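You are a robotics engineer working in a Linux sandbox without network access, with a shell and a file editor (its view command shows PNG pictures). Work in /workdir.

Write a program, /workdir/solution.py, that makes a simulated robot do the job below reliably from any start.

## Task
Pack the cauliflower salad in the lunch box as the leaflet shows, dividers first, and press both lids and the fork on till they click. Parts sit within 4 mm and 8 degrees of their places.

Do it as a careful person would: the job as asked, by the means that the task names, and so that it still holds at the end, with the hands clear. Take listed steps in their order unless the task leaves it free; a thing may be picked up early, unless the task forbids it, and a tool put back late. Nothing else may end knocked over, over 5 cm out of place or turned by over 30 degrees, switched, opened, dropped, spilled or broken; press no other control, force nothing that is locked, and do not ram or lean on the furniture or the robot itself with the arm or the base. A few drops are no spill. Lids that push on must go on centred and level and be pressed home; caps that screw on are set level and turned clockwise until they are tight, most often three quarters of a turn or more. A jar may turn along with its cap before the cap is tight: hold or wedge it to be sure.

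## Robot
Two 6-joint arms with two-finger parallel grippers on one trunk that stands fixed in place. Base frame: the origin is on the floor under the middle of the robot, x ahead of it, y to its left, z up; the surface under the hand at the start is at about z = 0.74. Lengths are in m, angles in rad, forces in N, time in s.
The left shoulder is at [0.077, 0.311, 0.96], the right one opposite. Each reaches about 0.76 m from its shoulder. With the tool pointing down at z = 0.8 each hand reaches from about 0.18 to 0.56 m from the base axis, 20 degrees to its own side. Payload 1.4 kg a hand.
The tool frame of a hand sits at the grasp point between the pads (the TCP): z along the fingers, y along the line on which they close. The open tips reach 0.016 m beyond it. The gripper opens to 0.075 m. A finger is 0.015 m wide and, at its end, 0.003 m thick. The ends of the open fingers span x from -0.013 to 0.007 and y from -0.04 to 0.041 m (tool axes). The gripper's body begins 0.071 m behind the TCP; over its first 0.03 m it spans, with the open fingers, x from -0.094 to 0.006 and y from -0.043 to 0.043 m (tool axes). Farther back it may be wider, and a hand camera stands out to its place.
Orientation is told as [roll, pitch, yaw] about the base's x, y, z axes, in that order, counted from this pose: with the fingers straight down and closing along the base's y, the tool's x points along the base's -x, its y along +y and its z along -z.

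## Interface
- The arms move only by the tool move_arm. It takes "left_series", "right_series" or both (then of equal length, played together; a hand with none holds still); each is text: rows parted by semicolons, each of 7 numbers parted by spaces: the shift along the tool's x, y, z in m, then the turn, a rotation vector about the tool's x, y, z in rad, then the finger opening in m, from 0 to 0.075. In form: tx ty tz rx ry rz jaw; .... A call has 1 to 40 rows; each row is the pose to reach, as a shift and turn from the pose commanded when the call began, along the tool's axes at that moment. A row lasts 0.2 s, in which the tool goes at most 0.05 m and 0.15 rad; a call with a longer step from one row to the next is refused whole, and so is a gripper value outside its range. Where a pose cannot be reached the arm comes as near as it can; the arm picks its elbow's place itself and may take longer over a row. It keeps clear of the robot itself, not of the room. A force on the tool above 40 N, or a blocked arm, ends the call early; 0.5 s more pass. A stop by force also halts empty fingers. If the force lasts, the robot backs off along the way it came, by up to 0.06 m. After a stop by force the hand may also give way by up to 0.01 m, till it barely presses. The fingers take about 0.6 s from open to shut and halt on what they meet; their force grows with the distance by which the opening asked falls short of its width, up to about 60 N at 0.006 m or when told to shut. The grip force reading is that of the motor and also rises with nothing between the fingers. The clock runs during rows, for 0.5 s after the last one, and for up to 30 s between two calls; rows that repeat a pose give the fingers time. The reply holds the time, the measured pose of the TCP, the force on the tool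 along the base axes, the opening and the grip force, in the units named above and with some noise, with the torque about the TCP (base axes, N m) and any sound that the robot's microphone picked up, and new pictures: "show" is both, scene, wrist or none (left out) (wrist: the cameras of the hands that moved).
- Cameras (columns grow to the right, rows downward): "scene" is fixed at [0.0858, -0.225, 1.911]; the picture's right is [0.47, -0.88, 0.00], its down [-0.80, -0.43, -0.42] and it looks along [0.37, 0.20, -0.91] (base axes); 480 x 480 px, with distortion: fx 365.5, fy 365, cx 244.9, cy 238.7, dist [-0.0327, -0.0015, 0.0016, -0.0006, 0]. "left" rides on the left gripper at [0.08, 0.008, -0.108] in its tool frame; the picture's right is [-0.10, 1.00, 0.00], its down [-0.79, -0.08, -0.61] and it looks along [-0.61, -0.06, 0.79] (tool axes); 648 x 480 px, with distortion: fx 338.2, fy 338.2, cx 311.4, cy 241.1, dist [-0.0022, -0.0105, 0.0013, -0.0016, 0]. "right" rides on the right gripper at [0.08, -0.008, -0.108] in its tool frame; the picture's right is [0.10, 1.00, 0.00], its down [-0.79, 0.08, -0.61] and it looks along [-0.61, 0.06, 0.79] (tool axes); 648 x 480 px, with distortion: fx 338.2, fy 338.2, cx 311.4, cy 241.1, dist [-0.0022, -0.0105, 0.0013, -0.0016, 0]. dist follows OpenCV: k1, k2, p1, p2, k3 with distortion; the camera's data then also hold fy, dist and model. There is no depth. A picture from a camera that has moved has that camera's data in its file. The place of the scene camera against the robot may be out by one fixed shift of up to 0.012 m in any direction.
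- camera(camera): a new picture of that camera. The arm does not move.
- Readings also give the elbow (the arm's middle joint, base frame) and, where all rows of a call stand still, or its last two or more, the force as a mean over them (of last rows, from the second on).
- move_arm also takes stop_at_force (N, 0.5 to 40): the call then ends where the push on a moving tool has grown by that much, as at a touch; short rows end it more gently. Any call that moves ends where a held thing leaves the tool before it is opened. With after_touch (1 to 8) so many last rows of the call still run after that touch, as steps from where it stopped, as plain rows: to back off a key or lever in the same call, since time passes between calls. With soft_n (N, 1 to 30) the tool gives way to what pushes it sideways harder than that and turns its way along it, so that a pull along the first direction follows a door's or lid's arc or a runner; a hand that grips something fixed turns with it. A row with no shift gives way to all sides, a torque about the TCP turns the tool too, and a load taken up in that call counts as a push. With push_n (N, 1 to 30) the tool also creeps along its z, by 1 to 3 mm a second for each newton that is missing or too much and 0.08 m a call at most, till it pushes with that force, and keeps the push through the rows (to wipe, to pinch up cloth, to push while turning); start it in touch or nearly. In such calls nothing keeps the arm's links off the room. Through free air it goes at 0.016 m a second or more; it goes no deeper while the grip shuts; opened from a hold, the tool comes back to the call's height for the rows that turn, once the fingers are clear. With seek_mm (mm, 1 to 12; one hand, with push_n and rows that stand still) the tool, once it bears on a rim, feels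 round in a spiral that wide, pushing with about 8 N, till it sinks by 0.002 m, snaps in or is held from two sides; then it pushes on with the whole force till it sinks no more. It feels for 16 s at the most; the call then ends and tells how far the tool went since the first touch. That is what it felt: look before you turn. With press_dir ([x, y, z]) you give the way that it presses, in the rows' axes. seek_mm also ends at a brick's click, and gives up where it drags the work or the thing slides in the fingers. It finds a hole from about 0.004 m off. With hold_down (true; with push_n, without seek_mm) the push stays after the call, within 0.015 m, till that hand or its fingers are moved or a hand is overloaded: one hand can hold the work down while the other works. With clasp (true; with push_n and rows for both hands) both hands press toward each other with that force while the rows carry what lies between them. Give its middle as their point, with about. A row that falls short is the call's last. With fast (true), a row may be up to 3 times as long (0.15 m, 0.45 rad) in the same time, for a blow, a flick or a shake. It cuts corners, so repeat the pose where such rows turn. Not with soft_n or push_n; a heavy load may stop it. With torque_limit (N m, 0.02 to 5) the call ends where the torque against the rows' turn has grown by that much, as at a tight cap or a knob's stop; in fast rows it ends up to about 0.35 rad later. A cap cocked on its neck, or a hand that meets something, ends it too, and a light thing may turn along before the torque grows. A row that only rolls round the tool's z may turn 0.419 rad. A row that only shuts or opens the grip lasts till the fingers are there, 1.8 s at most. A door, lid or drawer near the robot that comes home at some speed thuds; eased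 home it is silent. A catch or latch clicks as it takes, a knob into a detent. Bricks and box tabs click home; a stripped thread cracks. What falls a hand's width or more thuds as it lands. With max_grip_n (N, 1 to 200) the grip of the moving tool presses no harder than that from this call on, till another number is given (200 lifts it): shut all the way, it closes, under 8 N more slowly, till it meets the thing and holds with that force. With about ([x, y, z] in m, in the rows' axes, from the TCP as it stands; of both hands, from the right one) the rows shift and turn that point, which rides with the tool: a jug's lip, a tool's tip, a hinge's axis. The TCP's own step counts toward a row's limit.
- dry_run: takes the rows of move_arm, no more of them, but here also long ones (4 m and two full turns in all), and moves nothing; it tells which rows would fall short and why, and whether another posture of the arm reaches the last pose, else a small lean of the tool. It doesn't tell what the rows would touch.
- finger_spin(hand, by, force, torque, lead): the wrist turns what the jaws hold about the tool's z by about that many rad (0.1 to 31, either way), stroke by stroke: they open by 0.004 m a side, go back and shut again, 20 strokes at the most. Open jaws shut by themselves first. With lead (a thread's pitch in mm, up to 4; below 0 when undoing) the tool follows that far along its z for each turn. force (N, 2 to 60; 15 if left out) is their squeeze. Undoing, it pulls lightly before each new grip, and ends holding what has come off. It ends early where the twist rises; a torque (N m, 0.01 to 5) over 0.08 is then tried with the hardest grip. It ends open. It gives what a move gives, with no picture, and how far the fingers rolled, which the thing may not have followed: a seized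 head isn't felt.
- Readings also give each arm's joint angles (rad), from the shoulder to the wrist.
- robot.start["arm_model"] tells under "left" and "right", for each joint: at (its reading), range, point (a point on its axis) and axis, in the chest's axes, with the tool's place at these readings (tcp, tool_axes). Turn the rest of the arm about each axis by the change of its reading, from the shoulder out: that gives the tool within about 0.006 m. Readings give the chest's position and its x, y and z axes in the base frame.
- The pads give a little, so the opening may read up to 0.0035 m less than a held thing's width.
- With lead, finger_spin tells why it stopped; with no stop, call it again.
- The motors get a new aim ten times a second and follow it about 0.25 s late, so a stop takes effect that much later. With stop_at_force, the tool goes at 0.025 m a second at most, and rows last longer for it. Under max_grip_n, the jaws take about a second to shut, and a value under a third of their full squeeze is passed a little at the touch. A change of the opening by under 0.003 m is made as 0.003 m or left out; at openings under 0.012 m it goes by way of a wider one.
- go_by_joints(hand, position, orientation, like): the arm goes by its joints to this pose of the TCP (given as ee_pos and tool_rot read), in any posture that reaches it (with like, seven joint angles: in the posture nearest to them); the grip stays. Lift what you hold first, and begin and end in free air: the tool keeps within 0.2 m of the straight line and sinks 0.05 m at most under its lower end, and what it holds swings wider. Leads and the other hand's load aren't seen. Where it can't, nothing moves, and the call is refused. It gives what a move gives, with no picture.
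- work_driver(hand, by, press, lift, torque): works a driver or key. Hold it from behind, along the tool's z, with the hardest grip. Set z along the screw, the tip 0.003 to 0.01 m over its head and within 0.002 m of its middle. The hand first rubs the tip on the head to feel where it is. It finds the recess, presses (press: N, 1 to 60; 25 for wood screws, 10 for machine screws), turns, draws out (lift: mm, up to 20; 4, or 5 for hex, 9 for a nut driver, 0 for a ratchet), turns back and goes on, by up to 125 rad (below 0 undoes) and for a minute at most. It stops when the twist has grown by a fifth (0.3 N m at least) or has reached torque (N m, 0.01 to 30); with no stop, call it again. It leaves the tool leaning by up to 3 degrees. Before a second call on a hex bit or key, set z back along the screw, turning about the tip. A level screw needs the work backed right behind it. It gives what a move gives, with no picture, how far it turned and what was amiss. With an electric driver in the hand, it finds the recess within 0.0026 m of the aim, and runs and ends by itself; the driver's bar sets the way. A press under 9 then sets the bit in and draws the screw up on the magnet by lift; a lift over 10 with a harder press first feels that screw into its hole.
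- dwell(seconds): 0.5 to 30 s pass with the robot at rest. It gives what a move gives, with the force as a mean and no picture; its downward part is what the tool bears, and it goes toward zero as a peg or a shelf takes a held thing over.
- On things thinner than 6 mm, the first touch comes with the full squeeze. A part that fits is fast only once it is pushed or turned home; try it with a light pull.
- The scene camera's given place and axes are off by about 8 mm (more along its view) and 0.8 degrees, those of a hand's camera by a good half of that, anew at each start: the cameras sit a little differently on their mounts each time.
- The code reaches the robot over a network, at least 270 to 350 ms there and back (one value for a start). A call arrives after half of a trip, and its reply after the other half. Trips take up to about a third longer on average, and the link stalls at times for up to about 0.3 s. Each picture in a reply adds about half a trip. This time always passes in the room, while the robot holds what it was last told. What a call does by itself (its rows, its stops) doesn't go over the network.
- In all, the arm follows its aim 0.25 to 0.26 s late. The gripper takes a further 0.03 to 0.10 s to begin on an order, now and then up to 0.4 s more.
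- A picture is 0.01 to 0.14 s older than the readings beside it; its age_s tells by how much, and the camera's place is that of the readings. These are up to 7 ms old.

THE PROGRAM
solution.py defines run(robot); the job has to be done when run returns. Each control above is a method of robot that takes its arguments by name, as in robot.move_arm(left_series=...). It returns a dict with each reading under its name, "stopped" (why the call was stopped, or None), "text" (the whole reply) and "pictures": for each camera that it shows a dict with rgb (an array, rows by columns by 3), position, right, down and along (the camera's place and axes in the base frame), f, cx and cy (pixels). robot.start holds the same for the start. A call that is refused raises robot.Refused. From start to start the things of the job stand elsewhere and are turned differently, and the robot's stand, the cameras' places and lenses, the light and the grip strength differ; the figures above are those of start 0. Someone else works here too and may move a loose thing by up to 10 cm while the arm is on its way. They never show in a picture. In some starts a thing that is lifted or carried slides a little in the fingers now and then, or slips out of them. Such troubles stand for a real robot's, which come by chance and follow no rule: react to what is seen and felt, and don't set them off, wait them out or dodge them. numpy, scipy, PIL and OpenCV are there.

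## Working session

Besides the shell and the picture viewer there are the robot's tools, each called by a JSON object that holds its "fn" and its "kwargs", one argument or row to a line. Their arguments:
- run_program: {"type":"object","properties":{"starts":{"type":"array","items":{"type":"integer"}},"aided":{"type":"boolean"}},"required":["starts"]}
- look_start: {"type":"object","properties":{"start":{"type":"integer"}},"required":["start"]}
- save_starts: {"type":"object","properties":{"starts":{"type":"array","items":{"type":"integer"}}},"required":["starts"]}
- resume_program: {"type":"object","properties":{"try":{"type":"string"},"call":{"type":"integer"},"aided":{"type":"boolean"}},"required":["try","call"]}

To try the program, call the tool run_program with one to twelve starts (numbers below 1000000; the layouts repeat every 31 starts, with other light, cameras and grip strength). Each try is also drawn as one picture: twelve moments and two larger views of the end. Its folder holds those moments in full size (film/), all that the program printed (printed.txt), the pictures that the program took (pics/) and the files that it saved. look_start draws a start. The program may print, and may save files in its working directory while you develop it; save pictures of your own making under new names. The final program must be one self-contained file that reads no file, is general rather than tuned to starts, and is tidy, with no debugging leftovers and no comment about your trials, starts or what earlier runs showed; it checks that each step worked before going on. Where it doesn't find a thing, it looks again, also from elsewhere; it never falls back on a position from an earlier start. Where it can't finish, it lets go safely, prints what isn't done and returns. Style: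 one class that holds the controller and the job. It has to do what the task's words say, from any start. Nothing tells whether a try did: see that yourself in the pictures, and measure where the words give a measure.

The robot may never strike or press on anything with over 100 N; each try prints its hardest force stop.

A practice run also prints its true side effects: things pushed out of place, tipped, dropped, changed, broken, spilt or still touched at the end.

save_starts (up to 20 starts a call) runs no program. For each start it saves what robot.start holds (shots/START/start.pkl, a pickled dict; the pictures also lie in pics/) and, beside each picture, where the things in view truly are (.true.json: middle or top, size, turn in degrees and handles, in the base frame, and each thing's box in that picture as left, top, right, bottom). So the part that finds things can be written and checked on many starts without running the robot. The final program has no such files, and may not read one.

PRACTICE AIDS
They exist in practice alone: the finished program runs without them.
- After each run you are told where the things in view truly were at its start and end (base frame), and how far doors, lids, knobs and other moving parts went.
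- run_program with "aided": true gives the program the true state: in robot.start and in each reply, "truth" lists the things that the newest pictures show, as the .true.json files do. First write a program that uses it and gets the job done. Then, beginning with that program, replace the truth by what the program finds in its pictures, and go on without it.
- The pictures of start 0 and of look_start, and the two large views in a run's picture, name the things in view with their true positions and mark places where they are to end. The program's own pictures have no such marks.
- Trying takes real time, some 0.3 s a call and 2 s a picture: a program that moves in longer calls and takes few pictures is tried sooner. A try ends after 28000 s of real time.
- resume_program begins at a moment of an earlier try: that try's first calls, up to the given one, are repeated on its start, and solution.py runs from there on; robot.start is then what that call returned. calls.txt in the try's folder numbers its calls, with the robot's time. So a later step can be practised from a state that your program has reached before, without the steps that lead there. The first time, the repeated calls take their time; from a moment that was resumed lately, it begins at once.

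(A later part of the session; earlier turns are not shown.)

```bash
cd /workdir/dev; cat src/c_things.py; cat src/d_ctrl.py
```

```text
# ---------------------------------------------------------------------------------- the things

def ring(radius, z, x=0.0, y=0.0):
    around = np.linspace(0, 2 * np.pi, 40, endpoint=False)
    return np.c_[x + radius * np.cos(around), y + radius * np.sin(around), z + 0 * around]


def rounded(size, corner, z, inset=0.0):
    """A level rectangle with rounded corners."""
    arcs = ring(corner - inset, z)
    arcs[:, :2] += np.sign(arcs[:, :2] + 1e-9) * (np.array(size[:2]) / 2 - corner)
    return arcs


def lathe(*profile):
    """Corners of a round body from pairs of radius and height in mm."""
    return np.vstack([ring(radius / 1000, z / 1000) for radius, z in profile])


def prism(*layers):
    """Corners of a body that is mirrored in y, from lists of x, half width and z in mm."""
    return np.vstack([grid(xs, [-half, half], zs) for xs, half, zs in layers]) / 1000


def cylinder(diameter, height, foot=0.0):
    return solid(shift(z=foot), (diameter, diameter, height), diameter / 2)


def face(name, height, x, y=None):
    """The patch of colour by which a thing is first found: a disc, or a strip if it has two sizes."""
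    return Record(colour=name, height=height, size=(x, y or x), corner=0.0 if y else x / 2)


BOX_SIZE = (0.162, 0.236, 0.05)
BOX_WALL = 0.003
BOX_FLOOR = 0.004
BOX_SHELL = part(np.vstack([rounded(BOX_SIZE, 0.0074, z, inset) for z, inset in
                            ((0.001, 0.0025), (0.003, 0.001), (0.048, 0), (0.0493, 0.0005), (0.05, 0.0018))]),
                 "teal", 0.005, above=0.006)
BOX_WALLS = [solid(shift(x=s * (BOX_SIZE[0] - BOX_WALL) / 2), (BOX_WALL, *BOX_SIZE[1:])) for s in (1, -1)] + \
            [solid(shift(y=s * (BOX_SIZE[1] - BOX_WALL) / 2), (BOX_SIZE[0], BOX_WALL, BOX_SIZE[2])) for s in (1, -1)]
FAR_RING, NEAR_RING = (0.0386, -0.0811), (-0.0391, -0.0811)
BOX_RINGS = [part(np.vstack([ring(0.0244, z, *middle) for z in (0.005, 0.0117)]),
                  "not teal", 0.005, above=0.011, behind=BOX_WALLS)
             for middle in (FAR_RING, NEAR_RING)]
BOX_SOCKETS = [solid(shift(*middle), (0.0488, 0.0488, 0.0117), 0.0244) for middle in (FAR_RING, NEAR_RING)]
SLOTS = (0.0115, -0.046)
BOX_RIBS = [solid(shift(x, y), (0.006, 0.009, 0.044)) for x in (0.075, -0.075) for y in SLOTS]
PLATE = prism(([-77.5, 77.5], 1.5, [2, 42]), ([-75.5, 75.5], 0.9, [0, 44]))
PLATE_BODY = solid(np.eye(4), (0.155, 0.003, 0.044))
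FILLED_SLOTS = [part(PLATE + (0, y, BOX_FLOOR), "white", 0.005, above=0.007, weight=0.35, behind=BOX_WALLS + BOX_RIBS)
                for y in SLOTS]

# The workstation, from the middle of its cutting board.
BOARD = solid(np.eye(4), (0.232, 0.232, 0.008))
BOARD_TOP = part(prism(([-116, 116], 116, [7.5])), "white", 0.005)
BOARD_FACE = face("white", 0.008, 0.21, 0.21)
TABLE_LOW, TABLE_HIGH = np.array([-0.256, -0.9]), np.array([0.142, 0.224])
LEAFLET = solid(frame(about(1, 0.17), (0.054, -0.338, 0)) @ shift(x=0.05), (0.1, 0.428, 0.305))
WALL = solid(shift(0.199, 0, -0.1), (0.1, 3.0, 1.5))
ROBOT_BODY = [solid(shift(0.045, 0, 0.77), (0.26, 0.86, 0.092)), solid(shift(0.01, 0, 0.86), (0.2, 0.76, 1.0))]

PAD = np.array([-0.0015, 0.0, 0.008])       # where the fingers bear on a thing, in the tool frame
LEANS = np.arange(-0.39, 0.92, 0.13)
ROUND = np.arange(24) * np.pi / 12


def rolled(height, *angles):
    """Poses of a thing of this height that is rolled about its middle."""
    return shift(z=height / 2) @ frame(about(0, np.array(angles, float))) @ shift(z=-height / 2)


def toppled(tilt, height, middle):
    """Poses of a round thing that has fallen over; a point on its axis, at middle, then lies at this height."""
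    return frame(about(2, ROUND[::3]) @ about(1, tilt), height * UP) @ shift(z=-middle)


def holds(height, headings=(0.0,), leans=LEANS, rolls=(0.0,), offsets=(0.0,), sides=rolled(0, 0)):
    """Ways to grip a thing from these sides, as poses of the tool in the thing's frame, and their cost.
    Fingers that lean far aim a little short and low."""
    along, heading, lean, roll = grid(offsets, headings, leans, rolls).T
    rot = attitude(heading, lean, roll)
    aim = np.c_[along - 0.004 * ramp(lean, 0.65, 0.9), 0 * along, height - 0.009 * ramp(lean, 1.15, 1.55)]
    return Record(poses=(sides[:, None] @ frame(rot, aim - rot @ PAD)).reshape(-1, 4, 4),
                  cost=np.tile(np.abs(roll) + 20 * np.abs(along - offsets[0]), len(sides)))


def slack(radius, rolls=(0.0,), pitches=(0.0,), drops=(0.0,)):
    """Poses from which a flat-bottomed thing comes down on its place when it is let go, and their cost."""
    roll, pitch, drop = grid(rolls, pitches, drops).T
    edge = frame(pos=radius * unit(np.c_[pitch, -roll, 0 * roll]))
    tilt = frame(about(1, pitch) @ about(0, roll))
    return Record(poses=frame(pos=np.outer(drop, UP)) @ edge @ tilt @ inverse(edge),
                  cost=4 * np.hypot(roll, pitch) + 10 * (np.hypot(roll, pitch) > 1) + 90 * drop)


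def either(first, second):
    return Record(poses=np.vstack([first.poses, second.poses]), cost=np.r_[first.cost, second.cost])


NO_SLACK = slack(0)
# Poses of the shut fingers for a push, from the top of a thing.
PUSHES = holds(-0.003, np.radians(range(0, 360, 5)), np.arange(-0.39, 0.92, 0.04)).poses


def kind(name, parts, bodies, places, **more):
    """What the program knows of one kind of thing.

    parts, held_parts: its outline, standing and in the fingers
    bodies, screens: the solids that keep the hand off, and that hide what is behind it
    places: x, y, z and yaw in the box's frame
    free: whether it stands at its place with nothing to guide or hold it
    spills: whether it has to be kept level
    face, inside: its first sign in the pictures, and points with the colour that they show
    turns: the yaws at which it looks the same
    falls: the poses in which it may lie when it has fallen over
    width, squeeze, holds, fallen_holds: how it is gripped
    shoves: how far the fingers may move it as they take it in the box
    slacks, table_slack: how it may be let go at each place, and on the table
    rest: how far above its place it is let go
    descent: the heights above that through which it sinks, from the one at which it is lined up
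    nudges: the shifts with which it is offered, one for each try
    press: the opening and the point at which it is pressed home
    """
    outer = np.vstack([piece.corners for piece in parts])
    edges = outer[::3]
    if len(outer) <= 60:
        edges = np.vstack([np.linspace(a, b, 6) for a in outer[::2] for b in outer[1::3]])
    usual = dict(held_parts=parts, screens=bodies, free=False, spills=False, turns=ROUND, falls=(), fallen_holds=None,
                 shoves=(0.0,), slacks=[NO_SLACK] * len(places), table_slack=NO_SLACK, rest=0.0, descent=(0.012, 0),
                 nudges=np.zeros((2, 2)), press=None)
    return Record(name=name, parts=parts, bodies=bodies, places=[level(*place) for place in places], edges=edges,
                  height=outer[:, 2].max(), **{**usual, **more})


FORK_HANDLE, FORK_HEAD = solid(shift(x=-0.0205), (0.1, 0.014, 0.012)), solid(shift(x=0.051), (0.04, 0.022, 0.003))
LID_CLIP = solid(shift(z=0.012), (0.025, 0.06, 0.017))
LID_FRAME = [solid(shift(x=s * 0.082), (0.014, 0.252, 0.012)) for s in (1, -1)] + \
            [solid(shift(y=s * 0.119), (0.178, 0.014, 0.012)) for s in (1, -1)]
RACK = solid(shift(z=-0.005), (0.09, 0.05, 0.018))

DIVIDER = kind(
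    "divider",
    [part(PLATE, "white", 0.004, above=0.016, weight=0.4)],
    [PLATE_BODY], [(0, y, BOX_FLOOR) for y in SLOTS],
    held_parts=[part(PLATE, "white", 0.004, weight=0.4)] +
               [part(prism(([x], 0.8, [z])), "white", 0.0008, behind=[PLATE_BODY])
                for x, z in grid((-77.5, 77.5), (2, 42))],
    face=face("white", 0.042, 0.14, 0.004), inside=[spot(prism((range(-70, 71, 10), 0, [25, 35])), "white")],
    width=0.003, squeeze=60, holds=holds(0.032, offsets=(-0.014, -0.028, -0.042)), turns=(0, np.pi),
    descent=(0.05, 0.043, 0.036, 0.029, 0.015, 0),
    nudges=np.array([(0, 0), (0, 0), (0, -1.5), (0, 1.5), (-2, 0), (2, 0),
                     (0, -3), (0, 3), (-3.5, 0), (3.5, 0)]) / 1000)
FLORET = kind(
    "floret",
    [part(lathe((16.8, 17), (18.8, 19.3), (19.5, 23), (18.4, 26.2), (11, 32), (7, 33.3)),
          "cream", weight=0.15, rough=0.001)],
    [cylinder(0.04, 0.028)], [(x, y, BOX_FLOOR) for x in (0.051, -0.051, 0) for y in (0.08925, 0.03925)],
    face=face("cream", 0.024, 0.028),
    inside=[spot(lathe((6, 24), (12, 22)), "cream"),
            spot(lathe((7, 2), (8, 6)), "stalk", -0.4, 0.6, behind=[cylinder(0.038, 0.011, foot=0.015)])],
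    width=0.04, squeeze=5, holds=holds(0.022, rolls=(0, -0.1, 0.1, -0.2, 0.2, -0.45, 0.45)),
    fallen_holds=holds(0.022, (np.pi / 2,), (0.0,), (0, -0.2, 0.2, -0.45, 0.45),
                       sides=rolled(0.044, *np.linspace(-2, 2, 31))),
    slacks=[slack(0.01, drops=(0, 0.005))] * 6, shoves=(0, 0.002, 0.004, 0.006, 0.009),
    table_slack=slack(0.01, rolls=(0, 1.1, -1.1)),
    free=True, rest=0.0015, falls=toppled(1.13, 0.0195, 0.02))
CUCUMBER = kind(
    "cucumber chunk",
    [part(lathe((20.3, 24)), "pale green", weight=0.25),
     part(lathe((20.3, 0.5), (20.3, 24)), "cucumber", 0.004, weight=0.15)],
    [cylinder(0.041, 0.024)], [(x, -0.0172, BOX_FLOOR) for x in (0.051, -0.051, 0)],
    face=face("cucumber", 0.024, 0.028),
    inside=[spot(lathe((14, 24)), "pale green", 0.05, 0.3, behind=[cylinder(0.042, 0.026)]),
            spot(lathe((20, 8), (20, 16)), "dark green", 0.05, 0.3, behind=[cylinder(0.042, 0.024)])],
    width=0.041, squeeze=6, holds=holds(0.022, leans=np.arange(-0.39, 1.6, 0.065)),
    slacks=[slack(0.02, rolls, drops=(0, 0.006, 0.012, 0.018)) for rolls in [(0, -0.1, 0.1, -0.19, 0.19)] * 2 + [(0,)]],
    table_slack=slack(0.02, pitches=(0, 0.2, 0.4, 0.6, 0.8)),
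    free=True, rest=0.0015, falls=toppled(np.pi / 2, 0.0205, 0.0144))
CORN_CUP = kind(
    "corn cup",
    [part(lathe((19.4, 0.5), (26.8, 37.5), (26.3, 38.5)), "yellow", weight=0.25)],
    [cylinder(0.053, 0.038)], [(*NEAR_RING, BOX_FLOOR)],
    face=face("yellow", 0.034, 0.04), inside=[spot(lathe((8, 34), (18, 34)), "yellow")],
    width=0.053, squeeze=6, holds=holds(0.037), spills=True)
POT = kind(
    "dressing pot",
    [part(lathe((20, 0.5), (22.4, 20), (22.4, 36.5)), "pot", above=0.012, weight=0.25)],
    [cylinder(0.045, 0.037)], [(*FAR_RING, BOX_FLOOR)],
    face=face("pale green", 0.035, 0.028),
    inside=[spot(lathe((12, 35)), "pale green", 0.05, 0.3), spot(lathe((22, 25)), "pot")],
    width=0.045, squeeze=6, holds=holds(0.033), spills=True)
POT_LID = kind(
    "dressing pot lid",
    [part(lathe((25.8, 0.3), (25.8, 11), (24.8, 12)), "green", weight=0.3)],
    [cylinder(0.052, 0.012)], [(*FAR_RING, 0.032)],
    face=face("green", 0.012, 0.04), inside=[spot(lathe((8, 12), (20, 12)), "green")],
    width=0.052, squeeze=8, holds=holds(0.0135, leans=np.arange(-0.39, 1.35, 0.13), sides=rolled(0.012, 0, np.pi)),
    table_slack=slack(0.026, pitches=(0, 0.2, -0.2, 0.4, -0.4, 1.15, -1.15), drops=(0, 0.025, 0.035, 0.045)),
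    descent=(0.013, 0), press=(0.0, (0, 0, 0.012)),
    nudges=np.array([(0, 0), (2.5, 0), (-2.5, 0), (0, 2.5), (0, -2.5), (0, 0)]) / 1000)
BOX_LID = kind(
    "lunch box lid",
    [part(prism(([-85, 85], 122, [0.3, 11.5])), "teal", 0.005, weight=0.5),
     part(prism(([-12.5, 12.5], 30, [13, 26.5]), ([-11, 11], 30, [29])), "teal", weight=0.3)],
    [solid(np.eye(4), (0.17, 0.244, 0.012)), LID_CLIP], [(0, 0, 0.041)], screens=LID_FRAME + [LID_CLIP],
    face=face("teal", 0.022, 0.018, 0.05), inside=[spot(grid([-0.008, 0, 0.008], [-0.02, 0, 0.02], [0.025]), "teal")],
    width=0.06, squeeze=30, holds=holds(0.026), turns=(0, np.pi), rest=0.001, press=(OPEN, (0, 0, 0.012)))
FORK = kind(
    "fork",
    [part(prism(([-70.5, 29.5], 7, [0, 11.7])), "orange", weight=0.3, behind=[FORK_HEAD]),
     part(prism(([29.5], 7, [0, 2.5]), ([41], 11.5, [0, 2.5]), ([70.5], 10.5, [0, 2])),
          "orange", weight=0.3, behind=[FORK_HANDLE])],
    [FORK_HANDLE, FORK_HEAD], [(0, -0.0057, 0.065, -np.pi / 2)],
    face=face("orange", 0.006, 0.13, 0.01), inside=[spot(prism((range(-65, 30, 6), 2, [8])), "orange")],
    falls=np.vstack([level(0, 0, 0, turn) @ rolled(0.0117, 0.45, -0.45, np.pi / 2, -np.pi / 2, np.pi)
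                     for turn in (0, np.pi)]),
    width=0.014, squeeze=20, turns=(0,),
    holds=holds(0.0135, headings=(0, np.pi), offsets=(-0.055,), sides=rolled(0.0117, *ROUND[::6])),
    slacks=[slack(0.007, rolls=(0, -0.07, 0.07, -0.14, 0.14, -0.21, 0.21))],
    table_slack=either(slack(0.007, rolls=(0, 0.5, -0.5, 0.68, -0.68, np.pi), drops=(0, 0.004, 0.008, 0.012)),
                       slack((0.07, 0.007, 0), rolls=(0, 0.5, -0.5), pitches=(1.3,), drops=(0.006,))),
    rest=0.001, descent=(0.01, 0), nudges=np.zeros((4, 2)), press=(0.0, (-0.006, 0, 0.012)))

SHUT_BOX = [Record(**{**vars(piece), "corners": apply(BOX_LID.places[0], piece.corners)}) for piece in BOX_LID.parts]
STEPS = (DIVIDER, FLORET, CUCUMBER, CORN_CUP, POT, POT_LID, BOX_LID, FORK)


def middle_of(thing):
    return apply(thing.pose, UP[None] * thing.kind.height / 2)[0]


def has_fallen(thing):
    return tilt_of(thing.pose) > 0.5


def top_of(thing):
    """The point over the middle of a thing's outline, at its greatest height."""
    points = apply(thing.pose, thing.kind.edges)
    return np.r_[points[:, :2].mean(0), points[:, 2].max()]


class Packer:
    """Drives the two arms and does the job."""

    def __init__(self, robot):
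        self.robot = robot
        self.arms = [self.new_arm(side, robot.start) for side in ("left", "right")]
        self.left, self.right = self.arms
        self.box = None
        self.board = None
        self.room = ROBOT_BODY
        self.things = []
        self.refuted = []
        self.shunned = []
        self.sightings = []
        self.clicked = False

    # ------------------------------------------------------------------------------ moving

    @staticmethod
    def new_arm(side, reply):
        q, picture = read_joints(side, reply), reply["pictures"][side]
        axes = Rotation.from_matrix(np.c_[picture["right"], picture["down"], picture["along"]]).as_matrix()
        return Record(side=side, q=q, aim=q.copy(), lag=FRICTION_LAG.copy(), jaw=OPEN, width=OPEN, force=np.zeros(3),
                      mount=inverse(forward(side, q)) @ frame(axes, picture["position"]),
                      errors=USUAL_ERRORS.copy(), tips=None, greys=[],
                      parked=False, held=None, grip=None, slipped=False)

    def other(self, arm):
        return self.left if arm is self.right else self.right

    @staticmethod
    def tool(arm):
        return true_tool(arm.side, arm.errors, arm.q)

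    @staticmethod
    def joints(arm, tools):
        """The joint readings at which the tool truly has these poses."""
        q = backward(arm.side, inverse(stand_error(arm.side, arm.errors)) @ tools)
        return q - joint_errors(arm.errors, q - arm.errors[:6])

    def reach(self, arm, tools):
< truncated lines 286-393 >
        """Whether the tool has stayed higher above a pose than the joints' friction can explain."""
        return self.tool(arm)[2, 3] > goal[2, 3] + 0.009

    def settle(self, arm, goal, lever=0.07, free=True):
        """Creeps till the tool is as near to the pose as it gets. Tells whether it moved at all."""
        steps = 0
        while steps < 4 and self.creep(arm, goal, lever, free):
            steps += 1
        return steps > 0

    def set_jaw(self, arm, jaw, **options):
        self.play(arm, [arm.aim] * 3, np.clip(jaw, 0, OPEN), **options)

    # ------------------------------------------------------------------------------ keeping clear

    def solids(self, skip, shape):
        return [block for thing in self.things if thing is not skip
                for block in carried(thing.pose, getattr(thing.kind, shape))]

    def obstacles(self, skip=None):
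        box = [] if self.box is None else carried(self.box, BOX_WALLS + BOX_RIBS)
        return self.room + box + self.solids(skip, "bodies")

    def screens(self, skip=None):
        return self.room + carried(self.box, BOX_WALLS + BOX_RIBS + BOX_SOCKETS) + self.solids(skip, "screens")

    @staticmethod
    def clearance(arm, tools, points, blocks, most=0.05):
        """For each tool pose the least distance of the wrist and of these points of the hand from
        the table and the solids. What is far from the fingers is less surely placed."""
        motor = wrist_motor(arm.side, tools)
        world = np.concatenate([apply(tools, points), motor], -2)
        doubt = np.r_[0.004 * ramp(-points[:, 2], 0.03, 0.06), np.full(motor.shape[-2], 0.007)]
        least = np.minimum(world[..., 2] - TABLE, nearest(world, blocks, most + 0.007))
        return np.minimum((least - doubt).min(-1), most)

    @staticmethod
    def bulk(arm):
        """Points on the hand and its load, in the tool frame."""
        points = hand_points(max(arm.width, 0.02))
        return np.vstack([points, apply(inverse(arm.grip), arm.held.kind.edges)]) if arm.held else points

    def stretch(self, arm, start, end):
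        """Tool poses from start to end: on a line, or by the joints where that is out of reach
        and nothing can spill."""
        step, turn = (0.02, 0.07) if arm.held else (0.03, 0.09)
        path, (a, b) = line(start, end, step, turn), self.joints(arm, np.array([start, end]))
        may_tilt = not (arm.held and arm.held.kind.spills)
        if self.reach(arm, path).min() < -0.015 and np.isfinite(b - a).all() and may_tilt:
            share = eased(max(len(path) / 1.25, np.abs(b - a).max() / turn))
            return true_tool(arm.side, arm.errors, a + share * (b - a))
        return path

    def route(self, arm, goal, margin):
        """Tool poses to the goal that keep the hand and its load clear, by way of two corners if need be."""
        start, points, blocks = self.tool(arm), self.bulk(arm), self.obstacles(arm.held)
        ends = np.array([start, goal])
        spare = self.clearance(arm, ends, points, blocks) - 0.002
        detours = [[]]
        for back, rise in sorted(grid([0, 0.04, 0.08, 0.13, 0.2], [0, 0.03, 0.07]), key=length)[1:]:
            top, front = max(start[2, 3], goal[2, 3]) + rise, max(start[0, 3], goal[0, 3]) - back
            corners = [frame(end[:3, :3], (min(end[0, 3], front), end[1, 3], top)) for end in (start, goal)]
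            detours += [corners, corners[:1], corners[1:]]
        best, best_room = None, -np.inf
        for corners in detours:
            stops = [start] + corners + [goal]
            path = np.vstack([self.stretch(arm, a, b) for a, b in zip(stops, stops[1:])])
            jump = np.abs(np.diff(self.joints(arm, path), axis=0)).max(initial=0)
            if self.reach(arm, path).min() < -0.015 or jump > 0.35:
                continue
            room = self.clearance(arm, path, points, blocks, margin + 0.005)
            need = np.minimum(margin, (spare + 0.15 * length(path[:, None, :3, 3] - ends[:, :3, 3])).min(1))
            if (room >= need).all():
                return path
            if (room >= np.minimum(need, need / 2)).all() and (room - need).min() > best_room:
                best, best_room = path, (room - need).min()
        return best

    def travel(self, arm, goal, margin=0.015):
        """Goes to a pose through free air, by way of the arm's own side if need be, and with the other
        arm out of the way. Tells whether it got there."""
        self.park(self.other(arm))
        path = self.route(arm, goal, margin)
        if path is None and not arm.parked:
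            self.park(arm)
            path = self.route(arm, goal, margin)
        arm.parked = arm.slipped = False
        return path is not None and not self.drive(arm, path)

    def park(self, arm):
        """Takes the arm back to its side; a load stays level."""
        sign = 1 if arm is self.left else -1
        for _ in range(3):
            if not arm.parked:
                lean, roll = angles_of(self.tool(arm))[1:] if arm.held else (0.25, 0.0)
                path = self.route(arm, frame(attitude(sign * 0.5, lean, roll), (0.31, sign * 0.46, 0.98)), 0.03)
                if path is None:
                    self.rise(arm, 0.03)
                else:
                    arm.parked = not self.drive(arm, path)

    @staticmethod
    def above(arm, tool, height, plumb=False):
        """Poses at these heights over a pose of the tool. Unless the way is to be plumb, empty fingers
        first slide in their own plane, past what is between them."""
        across = tool[:3, 1]
        slant = np.zeros(3) if arm.held or plumb else across * (1, 1, 0) * across[2] / (across[2] ** 2 - 1)
        return frame(pos=np.multiply.outer(height, UP) + np.multiply.outer(np.minimum(height, 0.025), slant)) @ tool

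    def rise(self, arm, height=HOVER, plumb=False):
        start = self.tool(arm)
        path = self.above(arm, start, line(start, raised(start, height), step=0.008)[:, 2, 3] - start[2, 3], plumb)
        path = path[np.logical_and.accumulate(self.reach(arm, path) > -0.02)]
        return len(path) > 0 and not self.drive(arm, path)

    # ------------------------------------------------------------------------------ looking

    def look(self, arm):
        """A picture from the arm's camera, with its colours balanced on the gripper's grey."""
        picture = self.robot.camera(camera=arm.side)["pictures"][arm.side]
        view = Record(arm=arm, q=arm.q, pose=self.camera_pose(arm, arm.errors, arm.q), colours={},
                      image=picture["rgb"].astype(np.float32), centre=np.array([picture["cx"], picture["cy"]]),
                      focal=np.array([picture["f"], picture.get("fy", picture["f"])]),
                      dist=np.array(picture.get("dist", np.zeros(5))))
        gripper = gripper_mask(view, true_mount(arm.mount, arm.errors), arm.width)
        view.gripper = np.float32(cv2.dilate(gripper, disc(10 if arm.tips is None else 2)))
        if len(arm.greys) < 20:
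            arm.greys.append(grey_of(view.image[cv2.erode(gripper, disc(20)) > 0]))
        gain = GRIPPER_GREY / np.mean(arm.greys, 0)
        view.ceiling = 255 * gain.min()
        view.image = np.float32(np.minimum(view.image * gain, view.ceiling))
        return view

    @staticmethod
    def camera_pose(arm, errors, q):
        return true_tool(arm.side, errors, q) @ true_mount(arm.mount, errors)

    def viewpoints(self, arm, target, ranges, margin, rolls=(0.0,), depression=0.33):
        """Free tool poses from which the target shows in the part of the picture that the gripper leaves free."""
        bearing = np.arctan2(*(target - SHOULDER[arm.side])[1::-1])
        headings, leans = bearing + np.arange(-1.2, 1.21, 0.2), np.arange(-0.15, 0.8, 0.15)
        heading, lean, roll, far = grid(headings, leans, rolls, ranges).T
        mount = true_mount(arm.mount, arm.errors)
        aim = mount[:3, 3] + far[:, None] * (mount[:3, :3] @ unit(np.array([0, -depression, 1])))
        rot = attitude(heading, lean, roll)
        tools = frame(rot, target - np.einsum("nij,nj->ni", rot, aim))
        tools = tools[self.reach(arm, tools) > 0.03]
        return tools[self.clearance(arm, tools, hand_points(OPEN), self.obstacles(), margin + 0.01) > margin]

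    def look_at(self, arm, target, far, lean, turn, margin=0.02):
        """Takes a picture of a place from about that far, with about that lean and turn of the hand."""
        tools = self.viewpoints(arm, target, far * np.array([1, 1.15, 1.35]), margin)
        heading = turn + 0.7 * np.arctan2(*(target - SHOULDER[arm.side])[1::-1])
        cost = [length((angles_of(tool)[:2] - (heading, lean)) * (0.5, 1))
                + 4 * abs(length((tool @ arm.mount)[:3, 3] - target) - far) for tool in tools]
        for index in np.argsort(cost)[:6]:
            if self.travel(arm, tools[index], margin):
                return self.look(arm)
        return None

    # ------------------------------------------------------------------------------ calibration

    def find_box(self, view):
        """The box by this view alone. At first sight its rings have to show which way round it stands."""
        best = None
        for guess in box_guesses(view):
            for turn in (0, np.pi) if self.box is None else (np.pi * (self.box[0, 0] < 0),):
                found = self.fit_box(view, guess @ level(0, 0, 0, turn))
                rings = fit([view], found.pose, BOX_RINGS, [1e-4] * 6, (3,))
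                if found.seen > 0.4 and found.share > (best.share if best else 0.75):
                    best = found if self.box is not None or rings.share > 0.7 and rings.visible > 12 else best
            if best and best.share > 0.87:
                break
        return best

    @staticmethod
    def fit_box(view, guess):
        spread = [0.02] * 3 + [0.07] * 3
        rough = fit([view], guess, [BOX_SHELL], spread, (60, 40, 25, 12, 6)).pose
        return fit([view], rough, [BOX_SHELL] + BOX_RINGS, spread, (5, 3, 3))

    def add_sighting(self, view, found):
        """Keeps where a camera saw the box, weighted by the fit and by the play of the joints. One
        that disagrees with the others shows that the box was moved, or else is thrown away."""
        play = jacobian(view.arm.side, view.q, found.pose[:3, 3]) * 0.0014
        weight = np.linalg.cholesky(np.linalg.inv(2 * np.linalg.inv(found.information) + play @ play.T)).T
        stay = self.sightings[-1].stay if self.sightings else 0
        sighting = Record(view=view, box=inverse(view.pose) @ found.pose, weight=weight, stay=stay, guess=found.pose)
        before = [arm.errors for arm in self.arms], self.box
        self.sightings.append(sighting)
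        for _ in self.sightings[-2:]:
            if self.solve_errors() < 6:
                return True
            (self.left.errors, self.right.errors), self.box = before
            sighting.stay += 1
        self.sightings.pop()
        return False

    def solve_errors(self):
        """Finds the arms' errors that agree with all sightings of the box, which may have been moved
        between stays, and with the fingertips' places in the pictures. Tells the last misfit."""
        size = len(USUAL_ERRORS)
        firsts = {sighting.stay: sighting.guess for sighting in self.sightings}

        def misfits(x):
            out, stays = [], x[2 * size:].reshape(-1, 3)
            boxes = frame(about(2, stays[:, 2]), np.c_[stays[:, :2], np.full(len(stays), TABLE)])
            for arm, errors in zip(self.arms, x[:2 * size].reshape(2, -1)):
                own = [s for s in self.sightings if s.view.arm is arm]
                out.append((errors - USUAL_ERRORS) / ERROR_SPREAD)
                if own:
                    cameras = self.camera_pose(arm, errors, np.array([s.view.q for s in own]))
                    gaps = offset(cameras @ np.array([s.box for s in own]), boxes[[s.stay for s in own]])
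                    for sighting, gap in zip(own, gaps):
                        sighting.misfit = sighting.weight @ gap
                        out.append(sighting.misfit)
                if arm.tips is not None:
                    tips = (FINGERTIP + (0, OPEN / 2, 0)) * np.array([[1, -1, 1], [1, 1, 1]])
                    pixels = lens(own[0].view, apply(inverse(true_mount(arm.mount, errors)), tips))
                    out.append((pixels - arm.tips).ravel() / 0.4)
            return np.concatenate(out)

        start = np.r_[self.left.errors, self.right.errors, np.ravel([(*p[:2, 3], yaw_of(p)) for p in firsts.values()])]
        result = least_squares(misfits, start, loss="soft_l1", f_scale=3, x_scale=0.01, ftol=1e-4, max_nfev=25)
        self.left.errors, self.right.errors = result.x[:2 * size].reshape(2, -1)
        self.box = level(*result.x[-3:-1], TABLE, result.x[-1])
        for sighting in self.sightings:
            sighting.view.pose = self.camera_pose(sighting.view.arm, sighting.view.arm.errors, sighting.view.q)
        return np.abs(self.sightings[-1].misfit).max()

    def calibrate(self, arm, count=12):
        """Looks at the box from postures that differ as much as they can."""
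        visited, views = [], []
        for _ in range(count + 6):
            margin = 0.06 if len(views) < 2 else 0.03
            tools = self.viewpoints(arm, self.box[:3, 3] + 0.025 * UP, (0.23, 0.27, 0.32), margin,
                                    (-0.45, -0.2, 0, 0.2, 0.45))
            q = self.joints(arm, tools)
            spread = length(q[:, None] - np.array(visited)).min(1) if views else -length(q - np.median(q, 0))
            if visited and not views:
                spread[length(q[:, None] - np.array(visited)).min(1) < 0.3] = -np.inf
            visited.append(q[spread.argmax()])
            if not self.travel(arm, tools[spread.argmax()], margin):
                continue
            view = self.look(arm)
            found = self.fit_box(view, self.box)
            if found.share < 0.75 or found.seen < 0.4:
                found = self.find_box(view)
            if found and self.add_sighting(view, found):
                views.append(view)
            if len(views) == count:
                break
        arm.tips = fingertip_pixels(views)
        self.solve_errors()

    def locate_box(self):
        """First sight of the box, and a cautious guess at the leaflet behind it."""
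        for y, lean in grid((-0.06, 0.06, -0.2), (0.3, 0.5, 0.12)):
            self.travel(self.right, frame(attitude(0.2, lean), (0.37, y, 1.0)))
            view = self.look(self.right)
            found = self.find_box(view)
            if found and self.add_sighting(view, found):
                (x, y), self.sightings = self.box[:2, 3], []
                self.room = ROBOT_BODY + [solid(frame(about(1, 0.15), (x + 0.15, y, TABLE)), (0.1, 2.0, 0.6)),
                                          solid(shift(x, y, TABLE), (1.0, 2.0, 0.05))]
                return
        raise RuntimeError("the lunch box was not found")
```

```bash
cd /workdir/dev; sed -n 40,160p src/d_ctrl.py
```

```text
        return q - joint_errors(arm.errors, q - arm.errors[:6])

    def reach(self, arm, tools):
        """How far each pose keeps the joints from their limits; negative where it is out of reach."""
        q = self.joints(arm, tools)
        room = np.minimum(q + FRICTION_LAG[0] - JOINT_LOW, JOINT_HIGH - q - FRICTION_LAG[1])
        return np.nan_to_num(room.min(-1), nan=-1.0) - 0.02

    def play(self, arm, aims, jaws, **options):
        """Sends commanded joint angles as rows and takes in the reply. Tells why it stopped, if it did."""
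        rows, last = [], arm.aim
        for aim, jaw in zip(aims, np.broadcast_to(jaws, len(aims))):
            step = offset(forward(arm.side, aim), forward(arm.side, last))
            count = int(max(length(step[:3]) / 0.045, length(step[3:]) / 0.135)) + 1
            rows += [(last + (aim - last) * k / count, jaw) for k in range(1, count + 1)]
            last = aim
        for first in range(0, len(rows), 40):
            batch = rows[first:first + 40]
            steps = inverse(forward(arm.side, arm.aim)) @ forward(arm.side, np.array([aim for aim, _ in batch]))
            numbers = np.c_[offset(steps, np.eye(4)), [jaw for _, jaw in batch]]
            series = "; ".join(" ".join(f"{n:.6f}" for n in row) for row in numbers)
            reply = self.robot.move_arm(**{arm.side + "_series": series}, **options)
            arm.aim, arm.jaw = batch[-1]
            self.take_in(arm, reply)
            if reply["stopped"]:        # a stop also makes the idle arm's measured pose its commanded one
                self.other(arm).aim = read_joints(self.other(arm).side, reply)
            if reply["stopped"] or "out of reach" in reply["text"]:
                self.hold_still(arm)
                return reply["stopped"] or "out of reach"
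        return None

    def hold_still(self, arm):
        """After a call that fell short, makes the arm's present pose, or one a little higher, the commanded one."""
        for back in (0, 0.02, 0.06):
            arm.aim = np.clip(arm.motor - (0, back, 0, 0, 0, 0), JOINT_LOW + 0.01 + back, JOINT_HIGH - 0.01 - back)
            pose = forward(arm.side, arm.aim)
            heading, lean, roll = angles_of(pose).tolist()
            try:
                self.robot.go_by_joints(hand=arm.side, position=pose[:3, 3].tolist(),
                                        orientation=[roll, -lean, heading])
                break
            except self.robot.Refused:
                arm.aim = arm.motor
        self.take_in(arm, self.robot.dwell(seconds=0.5))

    def take_in(self, arm, reply):
        arm.motor = read_joints(arm.side, reply)
        arm.q = np.clip(arm.q, arm.motor - BACKLASH, arm.motor + BACKLASH)
        arm.width = reply[arm.side + "_gripper_width"]
        arm.force = np.array(reply.get(arm.side + "_mean force", reply[arm.side + "_ft_force"]))
        sounds = [row for row in reply["text"].split("\n") if row.startswith("heard")]
        self.clicked |= any("click" in sound or "snap" in sound for sound in sounds)
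        if arm.held:
            pose = arm.held.pose = self.tool(arm) @ inverse(arm.grip)
            if arm.width < 0.4 * arm.held.kind.width:
                landing = min(pose[2, 3], TABLE + BOX_SIZE[2] * self.in_box(pose[:3, 3]))
                arm.held.pose = level(*pose[:2, 3], landing, yaw_of(pose))
                arm.held.sure, arm.held, arm.slipped = False, None, True

    def follow(self, arm, goals, **options):
        """Moves through joint angles, leading each joint by the lag that its friction causes."""
        aims, anchor, way, run = [], arm.q, np.zeros(6), np.zeros(6)
        lead = np.clip(arm.aim - arm.q, *(0.8 * arm.lag))
        for goal in goals:
            step = np.where(np.abs(goal - anchor) > 0.0006, goal - anchor, 0)
            run = np.where(step * way < 0, 0, run) + step
            way = np.where(step == 0, way, np.sign(step))
            wanted = np.where(way == 0, lead, np.where(way > 0, arm.lag[1], arm.lag[0]))
            if not aims and np.abs(wanted - lead).max() > 0.01:
                aims.append(anchor + 0.1 * lead + 0.9 * wanted)
            lead, anchor = wanted, anchor + step
            aims.append(anchor + lead)
        stopped = self.play(arm, aims + aims[-1:] * 2, arm.jaw, **options)
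        if not stopped:
            arm.q = np.where(np.abs(run) > 0.015, arm.motor - way * BACKLASH, arm.q)
        return stopped

    def drive(self, arm, path, **options):
        return self.follow(arm, self.joints(arm, path), **options)

    def fine_step(self, arm, goal, lever):
        """The best change of the joints toward a pose. A joint sticks and slips in a very small
        step, so each one either stays or makes a fair step, and the others make up for it."""
        full = np.nan_to_num(self.joints(arm, goal) - arm.q) * (self.reach(arm, goal) > -0.1)
        rows = jacobian(arm.side, arm.q + full / 2) * np.array([1, 1, 0.6, lever, lever, lever])[:, None]
        best, best_cost = np.zeros(6), length(rows @ full)
        for moving in grid(*[(0, 1)] * 6)[1:].astype(bool):
            step = np.zeros(6)
            step[moving] = np.linalg.lstsq(rows[:, moving], rows @ full, rcond=None)[0]
            scatter = np.where(np.abs(step) < 0.015, 0.003, 0.0015) * moving
            cost = np.hypot(length(rows @ (full - step)), np.linalg.norm(rows * scatter))
            if cost < best_cost and np.abs(step[moving]).min() > 0.004:
                best, best_cost = step, cost
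        return best

    def creep(self, arm, goal, lever=0.07, free=True, **options):
        """A short, exact move at a steady pace; lever weighs turns against shifts. In free air it
        also learns the joints' lags. Tells whether anything was left to do; after a slip nothing is."""
        step = self.fine_step(arm, goal, lever)
        if arm.slipped or not step.any():
            return False
        count = int(np.abs(step).max() / 0.014) + 1
        stopped = self.follow(arm, arm.q + step * np.arange(1, count + 1)[:, None] / count, **options)
        if free and not stopped and not self.held_up(arm, goal):
            for joint in np.nonzero(step)[0]:
                way, gain = int(step[joint] > 0), 0.6 if abs(step[joint]) > 0.015 else 0.25
                arm.lag[way, joint] += gain * np.clip(arm.aim[joint] - arm.q[joint] - arm.lag[way, joint], -0.01, 0.01)
            arm.lag = FRICTION_LAG * np.clip(arm.lag / FRICTION_LAG, 0.4, 2.0)
        return True

    def held_up(self, arm, goal):
        """Whether the tool has stayed higher above a pose than the joints' friction can explain."""
        return self.tool(arm)[2, 3] > goal[2, 3] + 0.009

    def settle(self, arm, goal, lever=0.07, free=True):
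        """Creeps till the tool is as near to the pose as it gets. Tells whether it moved at all."""
        steps = 0
        while steps < 4 and self.creep(arm, goal, lever, free):
            steps += 1
        return steps > 0
```

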